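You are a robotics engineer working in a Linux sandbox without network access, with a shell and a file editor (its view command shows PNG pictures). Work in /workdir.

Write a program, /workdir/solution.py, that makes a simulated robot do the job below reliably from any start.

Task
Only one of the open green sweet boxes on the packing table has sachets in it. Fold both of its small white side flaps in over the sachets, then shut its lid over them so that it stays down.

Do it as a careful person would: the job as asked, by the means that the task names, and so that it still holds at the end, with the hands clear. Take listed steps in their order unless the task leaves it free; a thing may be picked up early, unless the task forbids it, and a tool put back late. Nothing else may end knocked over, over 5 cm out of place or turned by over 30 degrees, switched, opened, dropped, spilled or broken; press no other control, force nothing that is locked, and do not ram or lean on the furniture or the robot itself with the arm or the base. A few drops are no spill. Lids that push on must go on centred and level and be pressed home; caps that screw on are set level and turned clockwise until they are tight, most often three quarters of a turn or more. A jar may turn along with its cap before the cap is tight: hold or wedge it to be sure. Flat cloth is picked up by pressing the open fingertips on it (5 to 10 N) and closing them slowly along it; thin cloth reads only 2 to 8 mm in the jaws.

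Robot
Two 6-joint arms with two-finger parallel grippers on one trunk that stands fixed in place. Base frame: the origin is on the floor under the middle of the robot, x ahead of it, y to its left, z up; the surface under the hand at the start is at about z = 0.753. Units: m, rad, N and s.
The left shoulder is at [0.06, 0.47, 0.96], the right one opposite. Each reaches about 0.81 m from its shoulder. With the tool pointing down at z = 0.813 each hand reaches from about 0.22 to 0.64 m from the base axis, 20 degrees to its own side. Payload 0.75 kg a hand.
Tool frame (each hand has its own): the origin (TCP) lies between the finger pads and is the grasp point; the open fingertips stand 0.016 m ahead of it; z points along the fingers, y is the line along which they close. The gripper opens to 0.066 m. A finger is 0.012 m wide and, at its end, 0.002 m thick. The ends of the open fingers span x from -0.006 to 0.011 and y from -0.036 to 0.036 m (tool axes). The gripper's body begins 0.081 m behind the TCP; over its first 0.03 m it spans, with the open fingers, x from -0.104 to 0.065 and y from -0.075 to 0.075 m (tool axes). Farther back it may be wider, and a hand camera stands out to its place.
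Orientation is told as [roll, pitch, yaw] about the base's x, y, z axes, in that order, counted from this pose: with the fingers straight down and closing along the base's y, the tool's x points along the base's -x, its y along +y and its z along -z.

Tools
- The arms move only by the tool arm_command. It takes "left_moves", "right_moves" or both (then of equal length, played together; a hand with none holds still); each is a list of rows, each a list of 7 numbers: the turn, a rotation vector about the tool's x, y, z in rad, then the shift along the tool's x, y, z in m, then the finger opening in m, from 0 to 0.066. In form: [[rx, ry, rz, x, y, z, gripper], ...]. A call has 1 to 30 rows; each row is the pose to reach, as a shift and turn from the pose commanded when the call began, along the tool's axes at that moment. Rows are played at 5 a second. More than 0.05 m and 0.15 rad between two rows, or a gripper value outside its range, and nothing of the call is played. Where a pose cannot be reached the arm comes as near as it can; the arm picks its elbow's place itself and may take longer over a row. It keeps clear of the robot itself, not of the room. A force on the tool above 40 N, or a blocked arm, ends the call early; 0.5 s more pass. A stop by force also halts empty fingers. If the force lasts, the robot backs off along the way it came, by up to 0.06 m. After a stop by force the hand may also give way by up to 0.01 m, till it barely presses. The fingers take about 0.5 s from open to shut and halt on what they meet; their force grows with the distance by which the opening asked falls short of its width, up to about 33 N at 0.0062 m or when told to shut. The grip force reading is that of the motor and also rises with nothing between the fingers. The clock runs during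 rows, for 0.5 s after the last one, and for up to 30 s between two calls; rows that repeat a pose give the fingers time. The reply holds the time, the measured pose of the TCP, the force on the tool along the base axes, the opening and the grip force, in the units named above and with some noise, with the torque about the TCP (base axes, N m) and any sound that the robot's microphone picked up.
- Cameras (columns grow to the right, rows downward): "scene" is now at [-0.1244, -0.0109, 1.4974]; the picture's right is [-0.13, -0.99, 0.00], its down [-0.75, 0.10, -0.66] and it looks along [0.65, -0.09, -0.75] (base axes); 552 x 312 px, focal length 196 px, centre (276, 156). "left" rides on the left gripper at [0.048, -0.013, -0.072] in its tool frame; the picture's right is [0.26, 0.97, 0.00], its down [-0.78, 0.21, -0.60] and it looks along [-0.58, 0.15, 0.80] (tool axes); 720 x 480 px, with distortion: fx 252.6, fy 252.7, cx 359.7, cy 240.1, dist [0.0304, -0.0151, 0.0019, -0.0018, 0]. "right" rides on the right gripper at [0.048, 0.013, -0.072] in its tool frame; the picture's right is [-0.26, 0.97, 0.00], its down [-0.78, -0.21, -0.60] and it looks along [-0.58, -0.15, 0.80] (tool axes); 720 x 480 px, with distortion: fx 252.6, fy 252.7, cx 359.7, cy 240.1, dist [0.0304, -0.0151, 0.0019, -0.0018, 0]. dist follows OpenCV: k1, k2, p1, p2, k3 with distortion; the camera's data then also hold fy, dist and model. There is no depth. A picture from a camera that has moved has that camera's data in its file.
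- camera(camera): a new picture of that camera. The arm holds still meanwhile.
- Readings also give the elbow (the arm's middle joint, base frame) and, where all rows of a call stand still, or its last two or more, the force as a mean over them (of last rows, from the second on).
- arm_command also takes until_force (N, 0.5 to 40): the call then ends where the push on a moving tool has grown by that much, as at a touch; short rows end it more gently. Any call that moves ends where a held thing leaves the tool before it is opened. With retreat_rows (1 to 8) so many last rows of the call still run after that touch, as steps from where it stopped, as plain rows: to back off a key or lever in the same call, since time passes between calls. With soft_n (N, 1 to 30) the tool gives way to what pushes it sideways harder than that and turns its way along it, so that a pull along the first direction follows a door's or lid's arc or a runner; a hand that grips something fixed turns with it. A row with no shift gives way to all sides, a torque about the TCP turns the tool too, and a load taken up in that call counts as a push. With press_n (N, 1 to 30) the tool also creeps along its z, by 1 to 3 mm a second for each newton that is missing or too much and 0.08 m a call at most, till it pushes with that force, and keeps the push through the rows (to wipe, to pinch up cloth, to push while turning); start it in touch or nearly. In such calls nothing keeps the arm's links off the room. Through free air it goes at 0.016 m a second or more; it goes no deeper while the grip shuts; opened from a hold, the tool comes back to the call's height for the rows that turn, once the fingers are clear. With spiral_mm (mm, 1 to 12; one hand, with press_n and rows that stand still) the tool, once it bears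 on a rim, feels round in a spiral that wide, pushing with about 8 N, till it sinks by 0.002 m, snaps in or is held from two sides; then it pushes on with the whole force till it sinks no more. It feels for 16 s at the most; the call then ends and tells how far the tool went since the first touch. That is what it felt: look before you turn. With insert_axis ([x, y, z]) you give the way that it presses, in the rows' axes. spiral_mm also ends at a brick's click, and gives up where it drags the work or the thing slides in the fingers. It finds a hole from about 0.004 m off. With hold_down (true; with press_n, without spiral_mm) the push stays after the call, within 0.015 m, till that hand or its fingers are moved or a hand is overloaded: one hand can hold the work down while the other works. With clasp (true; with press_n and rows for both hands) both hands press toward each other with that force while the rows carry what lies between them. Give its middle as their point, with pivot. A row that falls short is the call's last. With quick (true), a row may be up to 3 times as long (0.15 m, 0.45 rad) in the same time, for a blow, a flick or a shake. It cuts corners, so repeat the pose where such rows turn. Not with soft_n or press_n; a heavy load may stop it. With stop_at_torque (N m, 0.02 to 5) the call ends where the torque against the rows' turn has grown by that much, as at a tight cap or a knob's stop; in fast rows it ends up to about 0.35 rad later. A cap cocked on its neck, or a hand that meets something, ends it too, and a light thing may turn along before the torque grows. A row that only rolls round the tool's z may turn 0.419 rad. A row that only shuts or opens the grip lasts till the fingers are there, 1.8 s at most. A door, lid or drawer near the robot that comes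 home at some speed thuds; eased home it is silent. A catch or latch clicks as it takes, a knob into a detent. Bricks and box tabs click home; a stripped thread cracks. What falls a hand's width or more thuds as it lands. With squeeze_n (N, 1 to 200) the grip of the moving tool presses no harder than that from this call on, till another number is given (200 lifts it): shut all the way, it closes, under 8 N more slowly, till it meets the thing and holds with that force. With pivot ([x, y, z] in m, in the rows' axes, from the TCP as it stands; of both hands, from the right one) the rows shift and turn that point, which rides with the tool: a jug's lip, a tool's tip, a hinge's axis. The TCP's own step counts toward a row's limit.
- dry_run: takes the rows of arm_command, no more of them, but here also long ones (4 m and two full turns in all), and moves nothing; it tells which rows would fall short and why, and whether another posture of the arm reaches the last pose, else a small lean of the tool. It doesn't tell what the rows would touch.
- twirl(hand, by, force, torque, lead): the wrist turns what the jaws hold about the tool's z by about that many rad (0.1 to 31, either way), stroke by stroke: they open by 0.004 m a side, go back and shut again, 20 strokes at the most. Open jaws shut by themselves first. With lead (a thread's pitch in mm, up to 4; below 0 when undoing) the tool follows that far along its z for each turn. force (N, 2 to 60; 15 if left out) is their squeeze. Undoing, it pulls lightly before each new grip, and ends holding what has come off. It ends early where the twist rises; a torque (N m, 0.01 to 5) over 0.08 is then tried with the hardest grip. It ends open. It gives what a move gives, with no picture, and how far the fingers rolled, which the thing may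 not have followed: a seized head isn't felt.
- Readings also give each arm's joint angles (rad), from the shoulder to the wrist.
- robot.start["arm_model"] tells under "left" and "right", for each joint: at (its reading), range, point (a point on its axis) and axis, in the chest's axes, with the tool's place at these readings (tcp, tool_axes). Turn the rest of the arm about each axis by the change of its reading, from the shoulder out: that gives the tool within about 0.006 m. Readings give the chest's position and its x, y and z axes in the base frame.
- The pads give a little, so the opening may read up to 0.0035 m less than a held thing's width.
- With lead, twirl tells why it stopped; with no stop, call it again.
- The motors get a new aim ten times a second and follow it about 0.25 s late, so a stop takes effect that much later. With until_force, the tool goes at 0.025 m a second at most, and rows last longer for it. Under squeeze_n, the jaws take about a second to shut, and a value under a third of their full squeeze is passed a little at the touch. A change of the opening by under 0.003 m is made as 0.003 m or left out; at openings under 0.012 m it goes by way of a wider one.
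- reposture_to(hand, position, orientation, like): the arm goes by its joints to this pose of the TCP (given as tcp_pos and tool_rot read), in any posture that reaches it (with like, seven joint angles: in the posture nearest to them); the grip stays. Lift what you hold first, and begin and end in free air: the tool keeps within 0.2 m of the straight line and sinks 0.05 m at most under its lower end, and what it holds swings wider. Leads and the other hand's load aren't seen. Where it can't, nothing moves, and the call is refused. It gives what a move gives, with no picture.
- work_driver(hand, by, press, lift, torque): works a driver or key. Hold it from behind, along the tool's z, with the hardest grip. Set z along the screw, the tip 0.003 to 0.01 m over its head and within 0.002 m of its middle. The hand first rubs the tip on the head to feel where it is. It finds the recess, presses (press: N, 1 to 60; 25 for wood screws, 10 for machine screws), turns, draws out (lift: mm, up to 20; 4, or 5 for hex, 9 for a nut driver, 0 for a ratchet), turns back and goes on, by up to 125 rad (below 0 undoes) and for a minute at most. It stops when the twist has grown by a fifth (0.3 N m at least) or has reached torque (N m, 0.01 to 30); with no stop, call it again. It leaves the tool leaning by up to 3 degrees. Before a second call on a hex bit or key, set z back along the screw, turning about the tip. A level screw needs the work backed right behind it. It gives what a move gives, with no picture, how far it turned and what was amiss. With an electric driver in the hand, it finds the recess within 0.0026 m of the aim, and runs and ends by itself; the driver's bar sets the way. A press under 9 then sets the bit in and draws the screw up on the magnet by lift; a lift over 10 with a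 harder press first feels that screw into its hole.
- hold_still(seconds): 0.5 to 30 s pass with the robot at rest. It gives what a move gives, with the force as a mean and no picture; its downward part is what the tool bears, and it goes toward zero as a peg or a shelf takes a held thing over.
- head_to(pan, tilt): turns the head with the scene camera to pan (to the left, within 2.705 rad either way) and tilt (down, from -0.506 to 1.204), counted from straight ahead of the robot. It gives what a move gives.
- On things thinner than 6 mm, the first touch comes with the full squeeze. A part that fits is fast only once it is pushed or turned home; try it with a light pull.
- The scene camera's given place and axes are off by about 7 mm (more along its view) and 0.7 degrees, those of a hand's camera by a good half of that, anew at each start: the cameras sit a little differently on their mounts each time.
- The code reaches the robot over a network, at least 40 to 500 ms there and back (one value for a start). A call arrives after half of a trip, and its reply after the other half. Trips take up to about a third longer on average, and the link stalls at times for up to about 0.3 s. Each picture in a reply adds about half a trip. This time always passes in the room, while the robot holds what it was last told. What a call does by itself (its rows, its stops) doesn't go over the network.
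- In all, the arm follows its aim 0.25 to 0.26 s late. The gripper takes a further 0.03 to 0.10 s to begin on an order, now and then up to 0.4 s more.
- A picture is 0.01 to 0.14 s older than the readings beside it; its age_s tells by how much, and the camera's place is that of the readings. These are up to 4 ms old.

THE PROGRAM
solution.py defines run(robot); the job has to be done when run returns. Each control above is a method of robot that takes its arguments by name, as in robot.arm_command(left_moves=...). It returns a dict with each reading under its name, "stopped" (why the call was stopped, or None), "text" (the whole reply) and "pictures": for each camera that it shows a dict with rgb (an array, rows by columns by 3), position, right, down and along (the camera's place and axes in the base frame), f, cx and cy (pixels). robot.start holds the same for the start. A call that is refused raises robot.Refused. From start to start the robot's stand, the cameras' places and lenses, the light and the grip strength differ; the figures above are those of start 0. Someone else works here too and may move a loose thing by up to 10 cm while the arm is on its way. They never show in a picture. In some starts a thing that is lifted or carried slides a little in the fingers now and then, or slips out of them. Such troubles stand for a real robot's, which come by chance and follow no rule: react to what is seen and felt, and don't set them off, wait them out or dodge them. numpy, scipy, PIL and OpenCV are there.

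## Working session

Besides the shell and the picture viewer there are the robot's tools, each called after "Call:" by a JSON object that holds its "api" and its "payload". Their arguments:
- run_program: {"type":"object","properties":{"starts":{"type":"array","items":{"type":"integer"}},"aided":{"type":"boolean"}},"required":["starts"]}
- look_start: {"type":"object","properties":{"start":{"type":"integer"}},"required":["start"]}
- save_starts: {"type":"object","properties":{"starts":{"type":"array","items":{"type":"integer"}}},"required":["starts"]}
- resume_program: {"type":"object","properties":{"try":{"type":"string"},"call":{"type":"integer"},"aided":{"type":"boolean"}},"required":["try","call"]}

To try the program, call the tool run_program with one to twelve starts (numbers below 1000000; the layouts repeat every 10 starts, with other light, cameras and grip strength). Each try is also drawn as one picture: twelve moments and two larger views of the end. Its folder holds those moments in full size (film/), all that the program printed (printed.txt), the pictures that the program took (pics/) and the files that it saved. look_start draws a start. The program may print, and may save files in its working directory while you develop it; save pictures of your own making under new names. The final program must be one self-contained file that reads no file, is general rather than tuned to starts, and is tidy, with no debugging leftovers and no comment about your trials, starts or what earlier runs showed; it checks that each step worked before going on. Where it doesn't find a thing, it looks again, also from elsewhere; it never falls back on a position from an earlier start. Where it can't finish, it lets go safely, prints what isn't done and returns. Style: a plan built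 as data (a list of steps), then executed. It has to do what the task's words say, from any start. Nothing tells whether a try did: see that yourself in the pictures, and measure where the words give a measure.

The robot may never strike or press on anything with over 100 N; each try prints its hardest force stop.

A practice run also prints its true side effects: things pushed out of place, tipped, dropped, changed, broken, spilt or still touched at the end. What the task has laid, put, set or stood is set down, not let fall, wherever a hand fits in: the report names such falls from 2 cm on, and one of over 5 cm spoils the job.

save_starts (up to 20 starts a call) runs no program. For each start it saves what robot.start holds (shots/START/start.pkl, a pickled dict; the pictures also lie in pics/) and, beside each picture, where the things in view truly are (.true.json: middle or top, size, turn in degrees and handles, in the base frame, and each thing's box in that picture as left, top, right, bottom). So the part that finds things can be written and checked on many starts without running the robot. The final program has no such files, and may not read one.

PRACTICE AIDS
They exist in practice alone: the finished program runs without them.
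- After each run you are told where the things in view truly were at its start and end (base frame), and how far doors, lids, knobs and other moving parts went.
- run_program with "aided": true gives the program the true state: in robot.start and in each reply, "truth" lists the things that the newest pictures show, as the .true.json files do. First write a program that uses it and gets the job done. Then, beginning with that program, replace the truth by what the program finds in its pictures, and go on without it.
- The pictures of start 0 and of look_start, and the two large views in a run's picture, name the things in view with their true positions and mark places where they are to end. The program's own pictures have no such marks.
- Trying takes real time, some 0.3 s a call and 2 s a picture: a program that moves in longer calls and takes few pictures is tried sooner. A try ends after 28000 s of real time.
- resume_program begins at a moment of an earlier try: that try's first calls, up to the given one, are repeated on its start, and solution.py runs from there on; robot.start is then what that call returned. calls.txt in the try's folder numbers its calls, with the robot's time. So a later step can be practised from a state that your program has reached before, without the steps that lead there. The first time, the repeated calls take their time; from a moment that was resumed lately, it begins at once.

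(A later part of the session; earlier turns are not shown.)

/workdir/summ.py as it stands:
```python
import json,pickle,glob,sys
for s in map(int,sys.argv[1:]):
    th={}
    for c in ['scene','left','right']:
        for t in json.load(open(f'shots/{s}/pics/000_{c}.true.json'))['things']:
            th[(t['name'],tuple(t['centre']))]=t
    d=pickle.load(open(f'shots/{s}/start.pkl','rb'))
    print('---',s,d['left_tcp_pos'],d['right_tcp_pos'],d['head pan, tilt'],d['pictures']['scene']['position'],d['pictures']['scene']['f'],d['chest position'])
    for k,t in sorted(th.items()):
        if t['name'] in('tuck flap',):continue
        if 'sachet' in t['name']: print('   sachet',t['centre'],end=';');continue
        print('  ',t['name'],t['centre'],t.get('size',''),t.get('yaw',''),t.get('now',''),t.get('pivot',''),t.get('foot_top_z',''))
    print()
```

View /workdir/sc0.png

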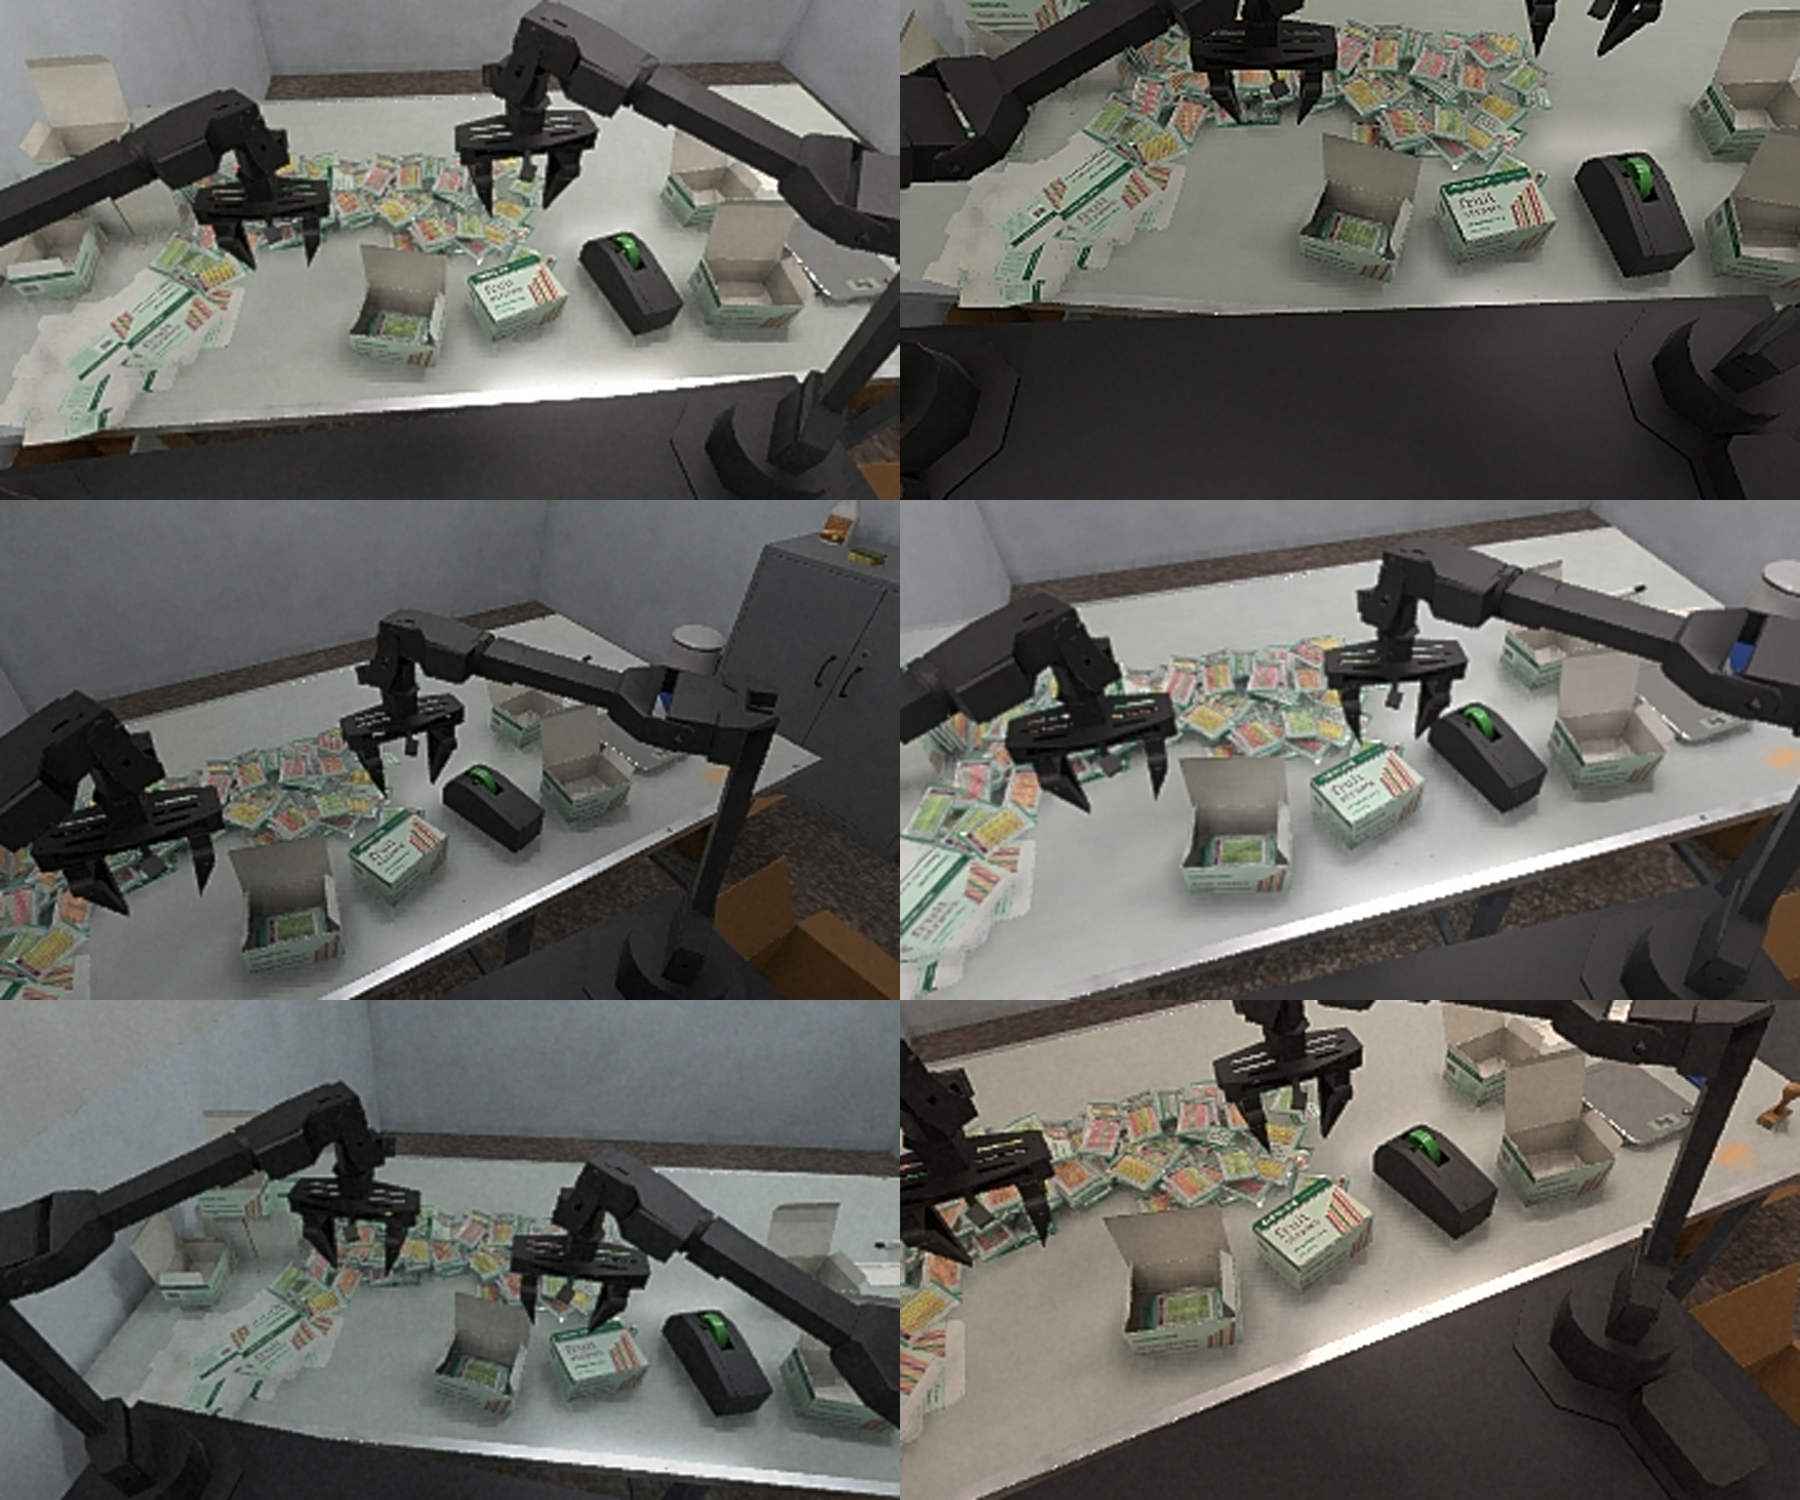

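View /workdir/sc1.png

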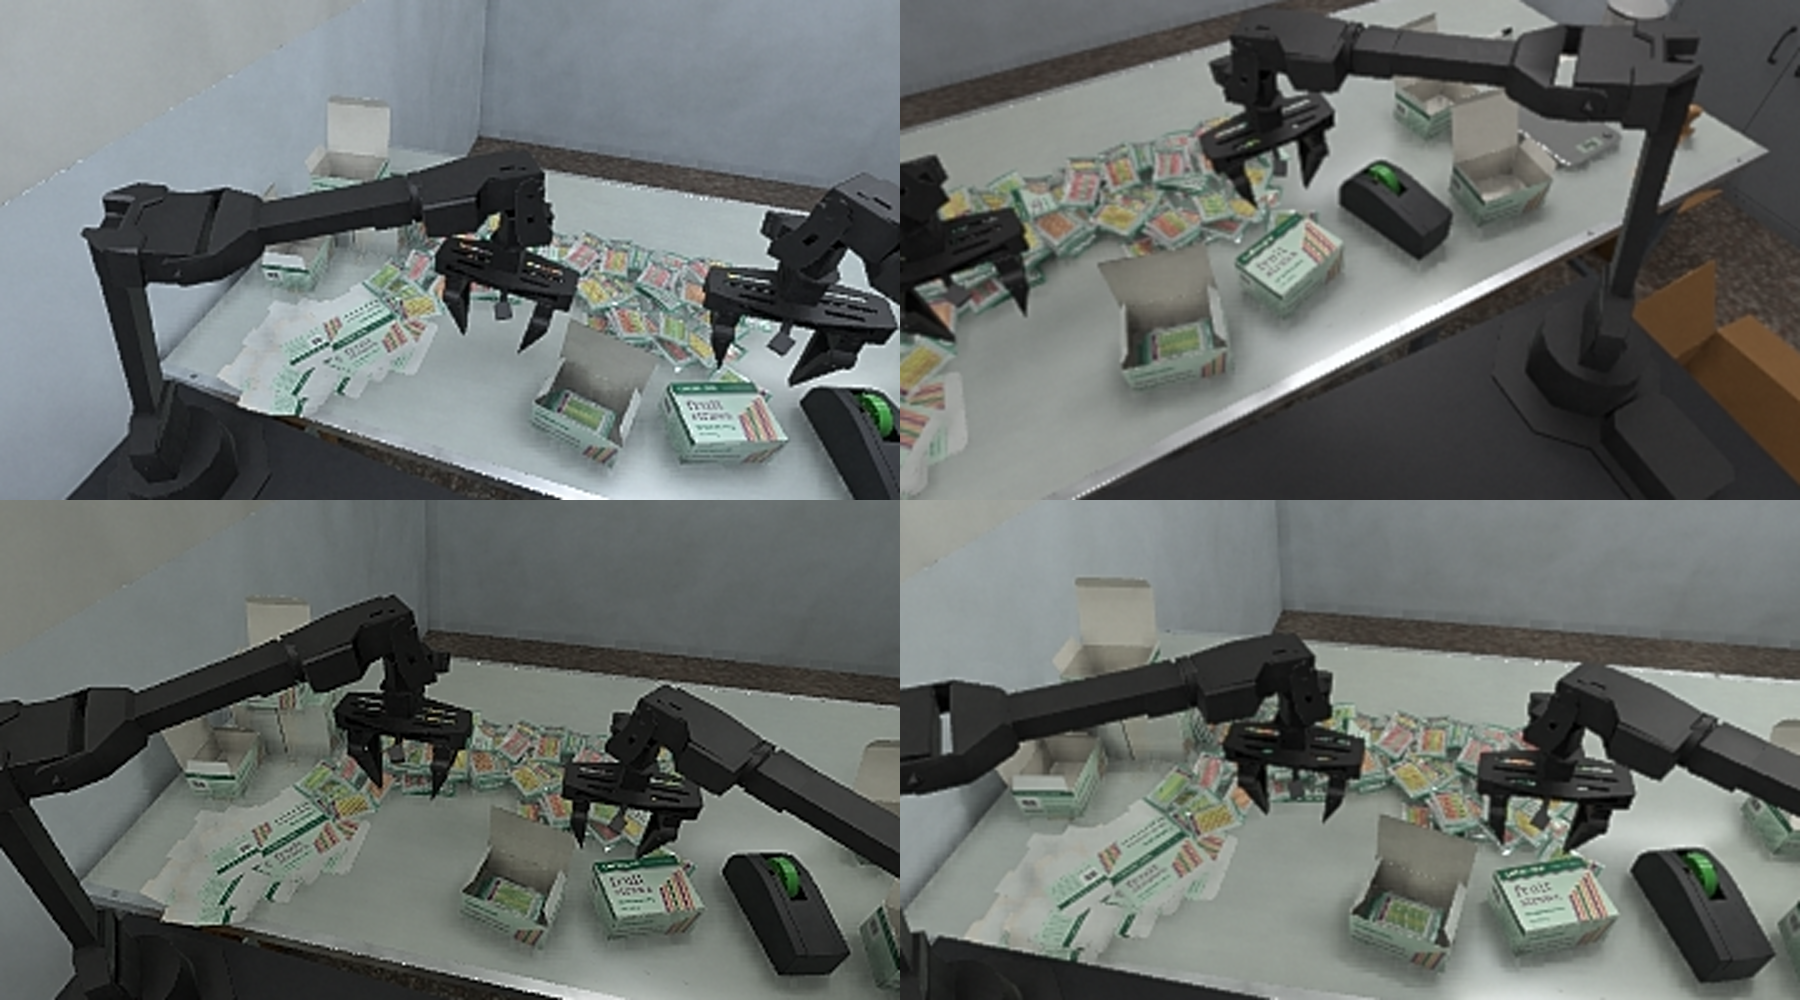

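```bash
cd /workdir; python3 summ.py 12 13 14 15 16 17 18 19 | grep -E "^---|packed sweet"; python3 -c "
import pickle,numpy as np,cv2
ims=[]
for s in (4,9):
    d=pickle.load(open(f'shots/{s}/start.pkl','rb'))
    ims.append(np.hstack([d['pictures'][c]['rgb'] for c in ('left','right')]))
cv2.imwrite('v.png',np.vstack(ims)[:,:,::-1])
"
```

```text
--- 12 [0.2683, 0.1112, 1.1006] [0.3127, -0.1672, 1.1123] [0.173, 0.963] [-0.1315  0.0132  1.4887] 194.6 [-0.0001, -0.0, 0.9601]
   packed sweet box [0.412, -0.042, 0.792] [0.145, 0.108, 0.065] -101.0   [0.759, 0.824]
   packed sweet box [0.473, -0.251, 0.792] [0.145, 0.108, 0.065] -67.0   [0.759, 0.824]
--- 13 [0.3151, 0.1621, 1.0626] [0.3329, -0.1211, 1.0222] [-0.002, 0.949] [-1.2960e-01 -2.0000e-04  1.4897e+00] 246.0 [-0.0, -0.0, 0.9599]
   packed sweet box [0.414, -0.009, 0.778] [0.145, 0.108, 0.065] -101.0   [0.746, 0.811]
   packed sweet box [0.472, -0.219, 0.778] [0.145, 0.108, 0.065] -68.0   [0.746, 0.811]
--- 14 [0.2982, 0.1914, 1.0931] [0.2785, -0.0812, 1.073] [0.112, 0.789] [-0.1206  0.0097  1.503 ] 209.9 [-0.0001, -0.0002, 0.9599]
   packed sweet box [0.385, 0.06, 0.776] [0.145, 0.108, 0.065] -98.0   [0.743, 0.809]
   packed sweet box [0.454, -0.146, 0.776] [0.145, 0.108, 0.065] -65.0   [0.743, 0.809]
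--- 15 [0.3421, 0.0926, 1.0233] [0.318, -0.1559, 1.0234] [-0.22, 0.768] [-0.1211 -0.0193  1.5048] 197.3 [-0.0001, 0.0, 0.9601]
   packed sweet box [0.364, -0.018, 0.78] [0.145, 0.108, 0.065] -105.0   [0.748, 0.813]
   packed sweet box [0.409, -0.231, 0.78] [0.145, 0.108, 0.065] -71.0   [0.748, 0.813]
--- 16 [0.2808, 0.0731, 1.0767] [0.3716, -0.1913, 1.0258] [-0.267, 0.965] [-0.1333 -0.0202  1.4886] 246.1 [-0.0001, -0.0, 0.9599]
   packed sweet box [0.408, -0.022, 0.782] [0.145, 0.108, 0.065] -101.0   [0.749, 0.815]
   packed sweet box [0.469, -0.231, 0.782] [0.145, 0.108, 0.065] -67.0   [0.749, 0.815]
--- 17 [0.2666, 0.1142, 1.0651] [0.3674, -0.1984, 1.0326] [0.098, 0.901] [-0.1268  0.0078  1.4936] 204.1 [0.0001, 0.0001, 0.9599]
   packed sweet box [0.38, -0.017, 0.789] [0.145, 0.108, 0.065] -101.0   [0.756, 0.822]
   packed sweet box [0.44, -0.226, 0.789] [0.145, 0.108, 0.065] -67.0   [0.756, 0.822]
--- 18 [0.2941, 0.198, 1.0984] [0.3428, -0.0878, 1.0336] [0.202, 1.002] [-0.1345  0.0148  1.4858] 235.4 [0.0, 0.0001, 0.9598]
   packed sweet box [0.398, 0.039, 0.792] [0.145, 0.108, 0.065] -102.0   [0.759, 0.824]
   packed sweet box [0.454, -0.171, 0.792] [0.145, 0.108, 0.065] -68.0   [0.759, 0.824]
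--- 19 [0.3367, 0.1095, 1.0325] [0.3319, -0.1227, 1.0337] [-0.295, 1.033] [-0.1384 -0.0208  1.4835] 238.1 [-0.0, -0.0001, 0.96]
   packed sweet box [0.365, -0.004, 0.79] [0.145, 0.108, 0.065] -102.0   [0.757, 0.823]
   packed sweet box [0.421, -0.214, 0.79] [0.145, 0.108, 0.065] -68.0   [0.757, 0.823]
```

View /workdir/v.png

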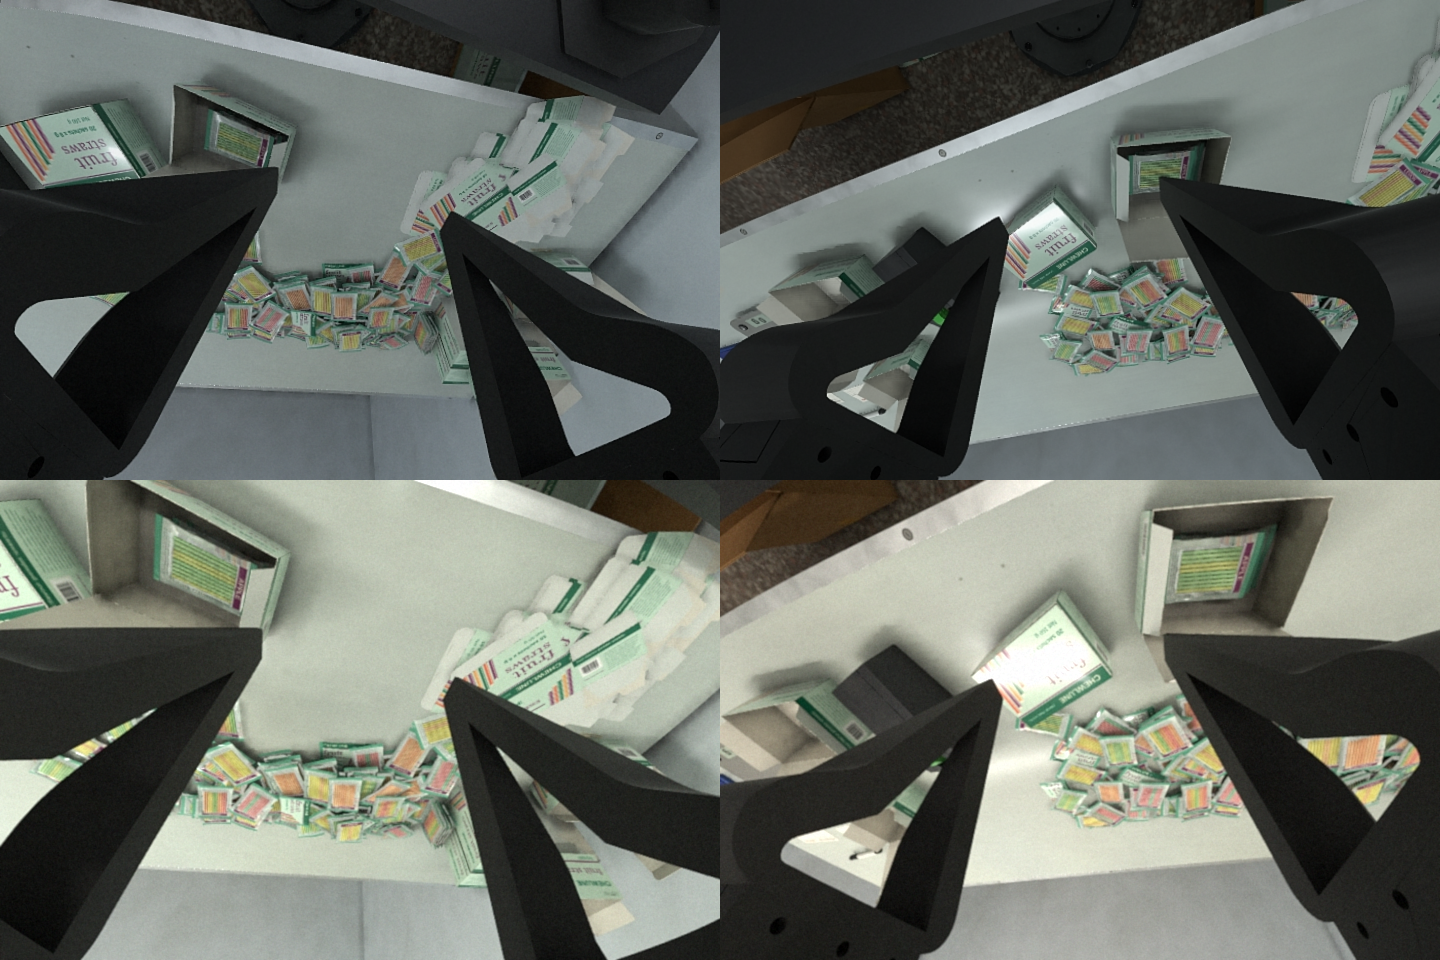

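```bash
mkdir -p /workdir/dev; cd /workdir/dev; cat > xlib.py <<'E'
import numpy as np, pickle, json
from scipy.spatial.transform import Rotation as Rot
np.set_printoptions(precision=4, suppress=True, linewidth=160)
R0=np.diag([-1.,1,-1])
H=('left','right')
def unit(v):
    v=np.asarray(v,float); return v/np.linalg.norm(v)
def rd_pose(r,h):
    return Rot.from_euler('xyz',r[h+'_tool_rot']).as_matrix()@R0, np.array(r[h+'_tcp_pos'],float)
def frame(z,x):
    z=unit(z); x=np.asarray(x,float); x=unit(x-z*(x@z)); return np.column_stack([x,np.cross(z,x),z])
class X:
    def __init__(s,robot):
        s.robot=robot; s.r=robot.start
        s.cmd={h:rd_pose(s.r,h) for h in H}
        s.g={h:min(0.066,max(0,s.r[h+'_grip_width'])) for h in H}
        s.T={}; s.n=0; s.log=[]
        s.truth(s.r)
    def truth(s,r):
        t=r.get('truth') or []
        if isinstance(t,dict): t=t.get('things',t)
        new={}
        for o in t:
            n=o['name']
            if n.startswith('left packed box '): new[n[16:]]=o
        for o in t:
            if o['name']=='packed sweet box':
                ref=new.get('lid') or s.T.get('lid')
                if ref and np.linalg.norm(np.array(o['centre'])-ref['pivot'])<0.09: new['box']=o
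        s.T.update(new); s.new=new
    def box(s):
        l=s.T['lid']; ax=np.array(l['axis']); ax[2]=0; v=unit(ax); u=np.array([v[1],-v[0],0])
        R=np.column_stack([u,v,[0,0,1]]); p=np.array(l['pivot'])-0.054*u-[0,0,0.001]
        return R,p
    def show(s,tag=''):
        b=s.new.get('box')
        print(tag,'t=%.1f'%s.r['clock'],{k:o['now'] for k,o in s.new.items() if 'now' in o},(b['centre'],b['yaw'],b['tilt']) if b else '')
    def cam(s,c,tag=''):
        r=s.robot.camera(camera=c); s.take(r,tag); s.show(tag+' cam '+c); return r
    def take(s,r,tag=''):
        if 'left_tcp_pos' in r: s.r=r
        s.truth(r)
        if r.get('pictures'):
            pickle.dump((tag,r,s.r),open('rec_%03d.pkl'%s.n,'wb')); s.n+=1
    def go(s,speed=0.2,turn=0.7,tag='',hold=0,**kw):
        way={h:kw.pop(h) for h in H if h in kw}
        rows={}; last={}
        for h,pts in way.items():
            if isinstance(pts,tuple): pts=[pts]
            Rc,pc=s.cmd[h]; Ra,pa=Rc,pc; out=[]
            for w in pts:
                Rb=Ra if w[0] is None else w[0]; pb=pa if w[1] is None else np.array(w[1],float)
                if len(w)>2: s.g[h]=w[2]
                rv=Rot.from_matrix(Ra.T@Rb).as_rotvec()
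                n=max(1,int(np.ceil(max(np.linalg.norm(pb-pa)/(speed*.2),np.linalg.norm(rv)/(turn*.2)))))
                for i in range(1,n+1):
                    out.append((Ra@Rot.from_rotvec(rv*i/n).as_matrix(),pa+(pb-pa)*i/n,s.g[h]))
                Ra,pa=Rb,pb
            rows[h]=out
        N=max(len(v) for v in rows.values())+hold
        for h in rows: rows[h]+= [rows[h][-1]]*(N-len(rows[h]))
        for i in range(0,N,30):
            a={}
            for h in rows:
                Rc,pc=s.cmd[h]
                a[h+'_moves']=[list(map(float,Rot.from_matrix(Rc.T@R).as_rotvec()))+list(map(float,Rc.T@(p-pc)))+[float(g)] for R,p,g in rows[h][i:i+30]]
            r=s.robot.arm_command(**a,**kw); s.take(r,tag)
            for h in rows: s.cmd[h]=rows[h][i:i+30][-1][:2]
            if r['stopped']:
                print('STOPPED',r['stopped'])
                for h in rows: s.cmd[h]=rd_pose(r,h)
                break
        for h in rows:
            R,p=rd_pose(r,h)
            print(' ',tag,h,'t=%.1f'%r['clock'],'err mm',((p-s.cmd[h][1])*1e3).round(1),'deg',np.degrees(Rot.from_matrix(R@s.cmd[h][0].T).as_rotvec()).round(1),'F',r[h+'_contact_force'],'w',r[h+'_grip_width'],r.get('sound') or '')
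        return r
E
cat > kin.py <<'E'
import numpy as np,pickle
from scipy.spatial.transform import Rotation as Rot
from scipy.optimize import least_squares
M=pickle.load(open('/workdir/shots/0/start.pkl','rb'))['arm_model']
def fk(h,q):
    m=M[h];R=np.eye(3);t=np.zeros(3)
    for i in range(7):
        a=np.array(m['axis'][i]);p=np.array(m['point'][i])
        Ri=Rot.from_rotvec(a*(q[i]-m['at'][i])).as_matrix()
        t=t+R@(p-Ri@p);R=R@Ri
    return R@np.array(m['tool_axes']).T,R@np.array(m['tcp'])+t+[0,0,.96]
def ik(h,R,p,q0=None):
    m=M[h];idx=[0,1,3,4,5,6];rg=np.array(m['range'])[idx]
    q0=np.array(m['at'] if q0 is None else q0)
    def f(x):
        q=np.zeros(7);q[idx]=x;Rr,pr=fk(h,q)
        return np.r_[pr-p,0.2*Rot.from_matrix(Rr@R.T).as_rotvec()]
    r=least_squares(f,np.clip(q0[idx],rg[:,0]+1e-4,rg[:,1]-1e-4),bounds=(rg[:,0],rg[:,1]))
    q=np.zeros(7);q[idx]=r.x
    return q,np.linalg.norm(r.fun)
E
cat > e1.py <<'E'
def run(robot):
    x=X(robot); x.show('start'); print(type(robot.start['truth']))
    B,o=x.box(); print(B,o)
    P=lambda u,v,w:o+B@np.array([u,v,w])
    RL=frame(B@[0.2,-0.6,-0.8],B@[-1,0,0]); RR=frame(B@[0.2,0.6,-0.8],B@[-1,0,0])
    tip=lambda R,p,g=0:(R,p-0.016*R[:,2],g)
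    r=x.go(left=tip(RL,P(-0.01,0.11,0.10)),right=tip(RR,P(-0.01,-0.11,0.10)),tag='hover')
    print(r['text']); print(r.keys())
    r=robot.head_to(pan=0,tilt=0.9); x.take(r); print(r.keys())
    r=x.cam('left'); print(r['text'],r.keys())
    x.cam('right'); x.cam('scene')
    x.go(left=tip(RL,P(-0.01,0.085,0.035)),tag='near')
    x.cam('left'); x.cam('right')
    x.go(left=[tip(RL,P(-0.01,0.08,0.02)),tip(RL,P(-0.01,0.06,0.012)),tip(RL,P(-0.01,0.052,0.0))],speed=0.03,tag='fold')
    x.cam('left'); x.cam('right')
    x.go(left=tip(RL,P(-0.01,0.085,0.05)),speed=0.1,tag='up')
    x.cam('right')
    robot.hold_still(seconds=3)
    x.cam('right'); x.cam('left')
    x.go(left=[tip(RL,P(0.0,0.12,0.07)),tip(RL,P(0.09,0.12,0.08)),tip(RL,P(0.09,0.05,0.08))],speed=0.1,tag='behind')
    x.cam('right')
    x.go(left=[tip(RL,P(0.05,0.05,0.08)),tip(RL,P(0.01,0.05,0.065))],speed=0.04,tag='lid')
    x.cam('right'); x.cam('scene')
    x.go(left=[tip(RL,P(0.07,0.07,0.12)),tip(RL,P(0.07,0.13,0.12))],speed=0.06,tag='off')
    x.cam('right'); x.cam('scene')
E
cat xlib.py e1.py > ../solution.py
```

```text
(no output)
```

Call:
{"api": "run_program", "payload": {"starts": [0], "aided": true}}

```text
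start 0: the program ran to its end; ended at 22 s after 24 calls; force stops 0; side effects: none; picture: runs/002_start0/film.png
truly, at the start (base frame, m): left packed box left dust flap middle [0.396, 0.047, 0.83], turned to 60.0 degrees (shut 0.0, open 150.0); left packed box right dust flap middle [0.357, -0.078, 0.83], turned to 60.0 degrees (shut 0.0, open 150.0); left packed box lid middle [0.424, -0.03, 0.873], turned to 88.0 degrees (shut 0.0, open 115.0); left packed box tuck flap middle [0.416, -0.028, 0.933], turned to 62.1 degrees (shut 10.0, open 80.0); packed sweet box middle [0.374, -0.015, 0.786], turned -107.0 degrees; sweet sachet middle [0.376, -0.015, 0.776], turned -17.0 degrees; right packed box left dust flap middle [0.396, -0.171, 0.818], turned to -0.0 degrees (shut 0.0, open 150.0); sweet sachet middle [0.376, -0.015, 0.77], turned -17.0 degrees; sweet sachet middle [0.377, -0.005, 0.764], turned -17.0 degrees; sweet sachet middle [0.377, 0.005, 0.758], turned -17.0 degrees; right packed box lid middle [0.41, -0.229, 0.82], turned to -0.0 degrees (shut 0.0, open 115.0); right packed box tuck flap middle [0.361, -0.244, 0.81], turned to 10.0 degrees (shut 10.0, open 80.0); tuck flap middle [0.457, 0.293, 0.754], turned to -0.3 degrees (shut 0.0, open 90.0); tuck flap middle [0.458, 0.297, 0.755], turned to -0.3 degrees (shut 0.0, open 90.0); packed sweet box middle [0.41, -0.229, 0.786], turned -74.0 degrees; tuck flap middle [0.41, 0.348, 0.76], turned to -0.0 degrees (shut 0.0, open 90.0)
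truly, at the end (base frame, m): left packed box left dust flap middle [0.359, 0.049, 0.821], turned to 9.7 degrees (shut 0.0, open 150.0); left packed box right dust flap middle [0.351, -0.076, 0.83], turned to 59.9 degrees (shut 0.0, open 150.0); left packed box lid middle [0.389, -0.013, 0.871], turned to 71.2 degrees (shut 0.0, open 115.0); left packed box tuck flap middle [0.364, -0.011, 0.925], turned to 62.1 degrees (shut 10.0, open 80.0); right packed box left dust flap middle [0.396, -0.171, 0.818], turned to -0.0 degrees (shut 0.0, open 150.0); right packed box tuck flap middle [0.361, -0.244, 0.81], turned to 10.0 degrees (shut 10.0, open 80.0); right packed box lid middle [0.41, -0.229, 0.82], turned to -0.0 degrees (shut 0.0, open 115.0); packed sweet box middle [0.352, -0.01, 0.786], turned -94.0 degrees; sweet sachet middle [0.355, -0.01, 0.776], turned -4.0 degrees; sweet sachet middle [0.355, -0.01, 0.77], turned -4.0 degrees; packed sweet box middle [0.41, -0.229, 0.786], turned -74.0 degrees; sweet sachet middle [0.353, 0.0, 0.764], turned -4.0 degrees; sweet sachet middle [0.351, 0.009, 0.758], turned -4.0 degrees; sweet sachet middle [0.592, -0.037, 0.756], turned -90.0 degrees; sweet sachet middle [0.648, 0.173, 0.756], turned -174.0 degrees; sweet sachet middle [0.694, 0.141, 0.78], turned -71.0 degrees
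truly, parts that move: left packed box left dust flap turns from 0 (shut) to 150 (open) degrees: 60 at the start, 9.7 to 60 on the way, 9.7 at the end; left packed box right dust flap turns from 0 (shut) to 150 (open) degrees: 60 at the start, 59.9 to 60 on the way, 59.9 at the end; left packed box lid turns from 0 (shut) to 115 (open) degrees: 88 at the start, 71.2 to 88 on the way, 71.2 at the end; left packed box tuck flap turns from 10 (shut) to 80 (open) degrees: 62.1 at the start, 62.1 to 62.1 on the way, 62.1 at the end; right packed box left dust flap turns from 0 (shut) to 150 (open) degrees: -0 at the start, -0 to -0 on the way, -0 at the end; right packed box lid turns from 0 (shut) to 115 (open) degrees: -0 at the start, -0 to -0 on the way, -0 at the end; right packed box tuck flap turns from 10 (shut) to 80 (open) degrees: 10 at the start, 10 to 10 on the way, 10 at the end; tuck flap turns from 0 (shut) to 90 (open) degrees: -0.3 at the start, -0.3 to -0.3 on the way, -0.3 at the end
], -107.0, 0)
taken dict_keys(['stopped', 'text', 'taken', 'truth', 'pictures'])
 cam right t=2.9 {'left dust flap': 60.0, 'right dust flap': 60.0, 'lid': 88.0, 'tuck flap': 62.1} ([0.374, -0.015, 0.786], -107.0, 0)
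 cam scene t=2.9 {'left dust flap': 60.0, 'right dust flap': 60.0, 'lid': 88.0, 'tuck flap': 62.1} ([0.374, -0.015, 0.786], -107.0, 0)
  near left t=4.2 err mm [ 2.1 -0.5 10.2] deg [-0.7 -0.5 -0. ] F [4.7, -2.3, 4.9] w 0.0 
 cam left t=4.2 {'left dust flap': 60.0, 'right dust flap': 60.0, 'lid': 88.0, 'tuck flap': 62.1} ([0.374, -0.015, 0.786], -107.0, 0)
 cam right t=4.2 {'left dust flap': 60.0, 'right dust flap': 60.0, 'lid': 88.0, 'tuck flap': 62.1} ([0.374, -0.015, 0.786], -107.0, 0)
  fold left t=7.0 err mm [-1.1  2.1  3.4] deg [-0.1  0.2  0.2] F [-10.5, 11.5, 4.3] w 0.0 
 cam left t=7.0 {'left dust flap': 10.8, 'right dust flap': 60.0, 'lid': 88.0, 'tuck flap': 62.1} ([0.374, -0.015, 0.786], -107.0, 0)
 cam right t=7.0 {'left dust flap': 10.7, 'right dust flap': 60.0, 'lid': 88.0, 'tuck flap': 62.1} ([0.374, -0.015, 0.786], -107.0, 0)
  up left t=8.4 err mm [-0.4 -1.7 -9.1] deg [0.4 0.7 0.1] F [11.6, -10.7, -6.2] w 0.0 
 cam right t=8.4 {'left dust flap': 9.7, 'right dust flap': 60.0, 'lid': 88.0, 'tuck flap': 62.1} ([0.374, -0.015, 0.786], -107.0, 0)
 cam right t=8.4 {'left dust flap': 9.7, 'right dust flap': 60.0, 'lid': 88.0, 'tuck flap': 62.1} ([0.374, -0.015, 0.786], -107.0, 0)
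 cam left t=8.4 {'left dust flap': 9.7, 'right dust flap': 60.0, 'lid': 88.0, 'tuck flap': 62.1} ([0.374, -0.015, 0.786], -107.0, 0)
  behind left t=15.3 err mm [-1.   3.3  2.8] deg [0.  0.4 0.1] F [-17.0, 13.9, -0.1] w 0.0 
 cam right t=15.3 {'left dust flap': 9.7, 'right dust flap': 60.0, 'lid': 88.0, 'tuck flap': 62.1} ([0.374, -0.015, 0.786], -107.0, 0)
  lid left t=18.4 err mm [  2.    1.3 -12.7] deg [0.9 1.3 0.3] F [16.0, -12.2, -3.4] w 0.0 
 cam right t=18.4 {'left dust flap': 9.7, 'right dust flap': 59.9, 'lid': 71.2, 'tuck flap': 62.1} ([0.352, -0.01, 0.786], -94.0, 0)
 cam scene t=18.4 {'left dust flap': 9.7, 'right dust flap': 59.9, 'lid': 71.2, 'tuck flap': 62.1} ([0.352, -0.01, 0.786], -94.0, 0)
  off left t=21.6 err mm [  2.   -1.1 -13.5] deg [0.6 1.3 0.4] F [18.0, -11.9, -1.6] w 0.0 
 cam right t=21.6 {'left dust flap': 9.7, 'right dust flap': 59.9, 'lid': 71.2, 'tuck flap': 62.1} ([0.352, -0.01, 0.786], -94.0, 0)
 cam scene t=21.6 {'left dust flap': 9.7, 'right dust flap': 59.9, 'lid': 71.2, 'tuck flap': 62.1} ([0.352, -0.01, 0.786], -94.0, 0)
```

```bash
cd /workdir/runs/002_start0; ls . pics film; head -60 printed.txt; cat calls.txt | cut -c1-200
```

```text
.:
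calls.txt
film
film.png
pics
printed.txt
rec_000.pkl
rec_001.pkl
rec_002.pkl
rec_003.pkl
rec_004.pkl
rec_005.pkl
rec_006.pkl
rec_007.pkl
rec_008.pkl
rec_009.pkl
rec_010.pkl
rec_011.pkl
rec_012.pkl
rec_013.pkl
rec_014.pkl
solution.py

film:
00_0s.png
01_3s.png
02_3s.png
03_8s.png
04_8s.png
05_15s.png
06_15s.png
07_19s.png
08_19s.png
09_22s.png
10_22s.png
11_22s.png

pics:
000_left.json
000_left.png
000_right.json
000_right.png
000_scene.json
000_scene.png
003_left.json
003_left.png
004_right.json
004_right.png
005_scene.json
005_scene.png
007_left.json
007_left.png
008_right.json
008_right.png
010_left.json
010_left.png
011_right.json
011_right.png
014_right.json
014_right.png
016_right.json
016_right.png
017_left.json
017_left.png
020_right.json
020_right.png
022_right.json
022_right.png
023_scene.json
023_scene.png
025_right.json
025_right.png
026_scene.json
026_scene.png
start t=0.0 {'left dust flap': 60.0, 'right dust flap': 60.0, 'lid': 88.0, 'tuck flap': 62.1} ([0.374, -0.015, 0.786], -107.0, 0)
<class 'list'>
[[ 0.9536  0.3011  0.    ]
 [-0.3011  0.9536  0.    ]
 [ 0.      0.      1.    ]] [ 0.3745 -0.0147  0.819 ]
  hover left t=1.8 err mm [-0.3 -1.6  7.7] deg [-0.3 -0.6 -0.2] F [2.9, -2.8, 6.6] w 0.0 
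  hover right t=1.8 err mm [2.1 0.4 8.5] deg [ 0.1 -0.5  0.2] F [2.1, 1.8, 7.1] w 0.0 
clock: 1.8
left_tcp_pos: [0.3976, 0.1015, 0.9393]
left_tool_rot: [-0.656, -0.169, -0.19]
left_contact_force: [2.9, -2.8, 6.6]
left_wrist_torque: [0.16, 0.3, -0.25]
left_grip_width: 0.0
left_gripper_force: 25.0
left_joint angles: [0.63, 0.3, 0.0, 1.733, 0.752, 0.813, -0.07]
left_elbow: [0.1781, 0.3839, 1.2289]
right_tcp_pos: [0.3281, -0.1243, 0.9401]
right_tool_rot: [0.658, -0.164, -0.423]
right_contact_force: [2.1, 1.8, 7.1]
right_wrist_torque: [-0.26, 0.1, 0.09]
right_grip_width: 0.0
right_gripper_force: 25.6
right_joint angles: [0.899, 0.005, 0.0, 2.142, 0.082, 0.319, 1.196]
right_elbow: [0.0979, -0.422, 1.26]
left joints allow a turn about the tool's z of: [2.967, -3.142]
right joints allow a turn about the tool's z of: [1.745, -4.189]
chest position: [-0.0001, 0.0001, 0.96]
chest axes: [[1.0, 0.0, 0.0], [0.0, 1.0, 0.0], [0.0, 0.0, 1.0]]
head pan, tilt: [-0.131, 0.853]
dict_keys(['stopped', 'text', 'clock', 'left_tcp_pos', 'left_tool_rot', 'left_contact_force', 'left_wrist_torque', 'left_grip_width', 'left_gripper_force', 'left_joint angles', 'left_elbow', 'right_tcp_pos', 'right_tool_rot', 'right_contact_force', 'right_wrist_torque', 'right_grip_width', 'right_gripper_force', 'right_joint angles', 'right_elbow', "left joints allow a turn about the tool's z of", "right joints allow a turn about the tool's z of", 'chest position', 'chest axes', 'head pan, tilt', 'truth', 'pictures'])
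dict_keys(['stopped', 'text', 'clock', 'left_tcp_pos', 'left_tool_rot', 'left_contact_force', 'left_wrist_torque', 'left_grip_width', 'left_gripper_force', 'left_joint angles', 'left_elbow', 'right_tcp_pos', 'right_tool_rot', 'right_contact_force', 'right_wrist_torque', 'right_grip_width', 'right_gripper_force', 'right_joint angles', 'right_elbow', 'chest position', 'chest axes', 'head pan, tilt', 'truth', 'pictures'])
 cam left t=2.9 {'left dust flap': 60.0, 'right dust flap': 60.0, 'lid': 88.0, 'tuck flap': 62.1} ([0.374, -0.015, 0.786], -107.0, 0)
taken dict_keys(['stopped', 'text', 'taken', 'truth', 'pictures'])
 cam right t=2.9 {'left dust flap': 60.0, 'right dust flap': 60.0, 'lid': 88.0, 'tuck flap': 62.1} ([0.374, -0.015, 0.786], -107.0, 0)
 cam scene t=2.9 {'left dust flap': 60.0, 'right dust flap': 60.0, 'lid': 88.0, 'tuck flap': 62.1} ([0.374, -0.015, 0.786], -107.0, 0)
  near left t=4.2 err mm [ 2.1 -0.5 10.2] deg [-0.7 -0.5 -0. ] F [4.7, -2.3, 4.9] w 0.0 
 cam left t=4.2 {'left dust flap': 60.0, 'right dust flap': 60.0, 'lid': 88.0, 'tuck flap': 62.1} ([0.374, -0.015, 0.786], -107.0, 0)
 cam right t=4.2 {'left dust flap': 60.0, 'right dust flap': 60.0, 'lid': 88.0, 'tuck flap': 62.1} ([0.374, -0.015, 0.786], -107.0, 0)
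  fold left t=7.0 err mm [-1.1  2.1  3.4] deg [-0.1  0.2  0.2] F [-10.5, 11.5, 4.3] w 0.0 
 cam left t=7.0 {'left dust flap': 10.8, 'right dust flap': 60.0, 'lid': 88.0, 'tuck flap': 62.1} ([0.374, -0.015, 0.786], -107.0, 0)
 cam right t=7.0 {'left dust flap': 10.7, 'right dust flap': 60.0, 'lid': 88.0, 'tuck flap': 62.1} ([0.374, -0.015, 0.786], -107.0, 0)
  up left t=8.4 err mm [-0.4 -1.7 -9.1] deg [0.4 0.7 0.1] F [11.6, -10.7, -6.2] w 0.0 
 cam right t=8.4 {'left dust flap': 9.7, 'right dust flap': 60.0, 'lid': 88.0, 'tuck flap': 62.1} ([0.374, -0.015, 0.786], -107.0, 0)
 cam right t=8.4 {'left dust flap': 9.7, 'right dust flap': 60.0, 'lid': 88.0, 'tuck flap': 62.1} ([0.374, -0.015, 0.786], -107.0, 0)
 cam left t=8.4 {'left dust flap': 9.7, 'right dust flap': 60.0, 'lid': 88.0, 'tuck flap': 62.1} ([0.374, -0.015, 0.786], -107.0, 0)
  behind left t=15.3 err mm [-1.   3.3  2.8] deg [0.  0.4 0.1] F [-17.0, 13.9, -0.1] w 0.0 
 cam right t=15.3 {'left dust flap': 9.7, 'right dust flap': 60.0, 'lid': 88.0, 'tuck flap': 62.1} ([0.374, -0.015, 0.786], -107.0, 0)
  lid left t=18.4 err mm [  2.    1.3 -12.7] deg [0.9 1.3 0.3] F [16.0, -12.2, -3.4] w 0.0 
 cam right t=18.4 {'left dust flap': 9.7, 'right dust flap': 59.9, 'lid': 71.2, 'tuck flap': 62.1} ([0.352, -0.01, 0.786], -94.0, 0)
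 cam scene t=18.4 {'left dust flap': 9.7, 'right dust flap': 59.9, 'lid': 71.2, 'tuck flap': 62.1} ([0.352, -0.01, 0.786], -94.0, 0)
  off left t=21.6 err mm [  2.   -1.1 -13.5] deg [0.6 1.3 0.4] F [18.0, -11.9, -1.6] w 0.0 
 cam right t=21.6 {'left dust flap': 9.7, 'right dust flap': 59.9, 'lid': 71.2, 'tuck flap': 62.1} ([0.352, -0.01, 0.786], -94.0, 0)
 cam scene t=21.6 {'left dust flap': 9.7, 'right dust flap': 59.9, 'lid': 71.2, 'tuck flap': 62.1} ([0.352, -0.01, 0.786], -94.0, 0)
1 1.8 s arm_command
2 2.9 s head_to
3 3.0 s camera
4 3.1 s camera
5 3.2 s camera
6 4.2 s arm_command
7 4.3 s camera
8 4.4 s camera
9 7.0 s arm_command
10 7.1 s camera
11 7.2 s camera
12 8.4 s arm_command
13 8.5 s camera
14 12.1 s hold_still
15 12.2 s camera
16 12.3 s camera
17 15.3 s arm_command
18 15.4 s camera
19 18.4 s arm_command
20 18.5 s camera
21 18.6 s camera
22 21.6 s arm_command
23 21.7 s camera
24 21.8 s camera
```

View /workdir/runs/002_start0/film.png

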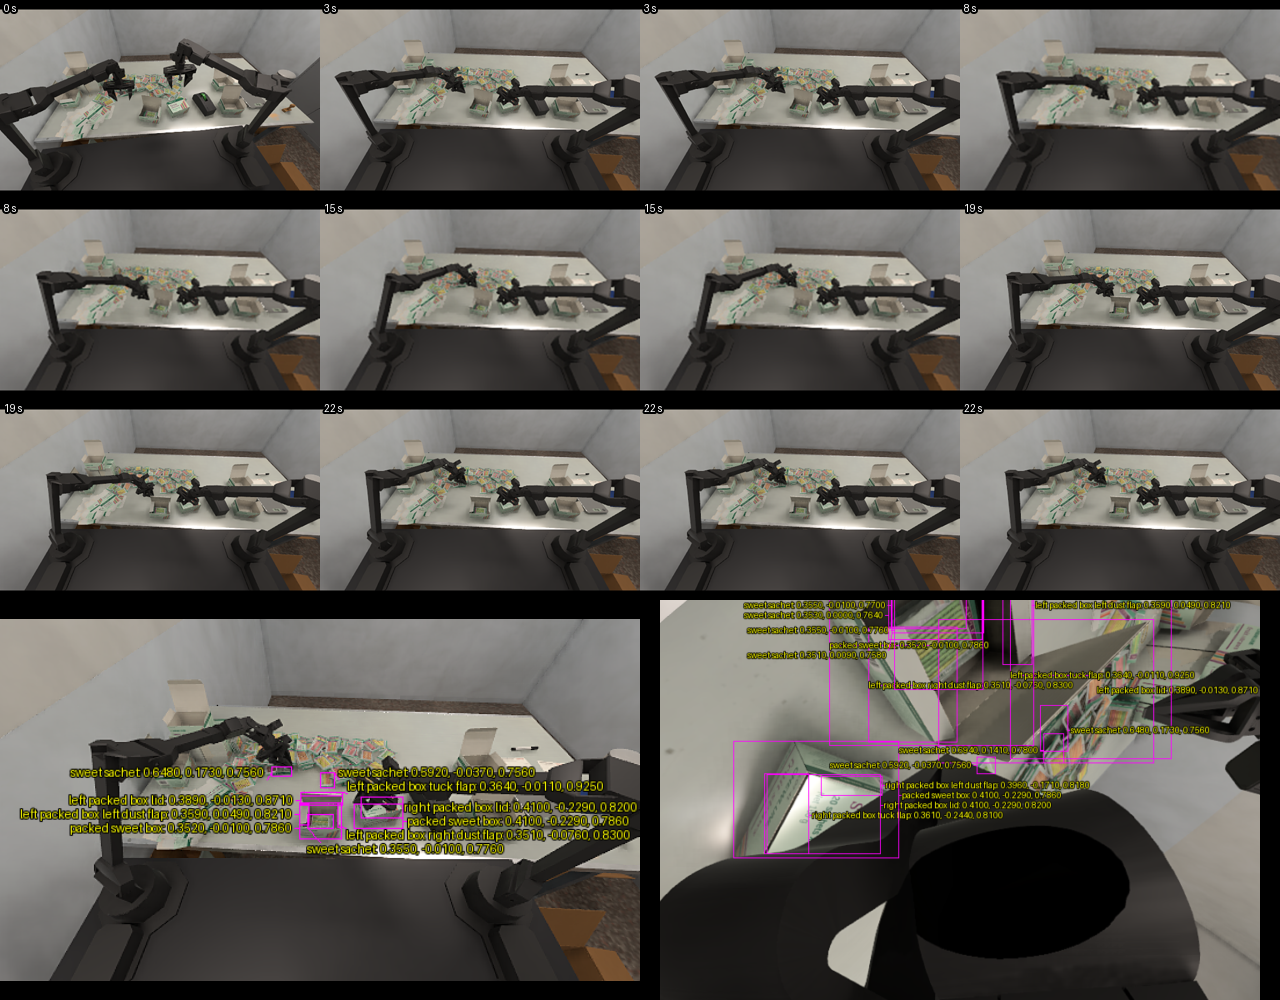

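```bash
cd /workdir; cat > dev/mont.py <<'E'
import sys,cv2,numpy as np,glob,os
# usage: mont.py rundir cols scale names...
d=sys.argv[1];cols=int(sys.argv[2]);sc=float(sys.argv[3])
d=glob.glob(f'/workdir/runs/{d}*')[0]
fs=[]
for n in sys.argv[4:]: fs+=sorted(glob.glob(f'{d}/pics/{n}*.png'))
ims=[]
for f in fs:
    im=cv2.imread(f)
    if 'scene' in f: im=im[96:226,178:373]
    im=cv2.resize(im,(int(720*sc),int(480*sc)),interpolation=cv2.INTER_CUBIC if im.shape[1]<720*sc else cv2.INTER_AREA)
    cv2.putText(im,os.path.basename(f)[:-4],(4,im.shape[0]-6),0,0.5,(0,255,255),1);ims.append(im)
while len(ims)%cols: ims.append(ims[0]*0)
cv2.imwrite('/workdir/v.png',np.vstack([np.hstack(ims[i:i+cols]) for i in range(0,len(ims),cols)]))
E
python3 dev/mont.py 002 2 1 003 004 010 011 005 023
```

```text
(no output)
```

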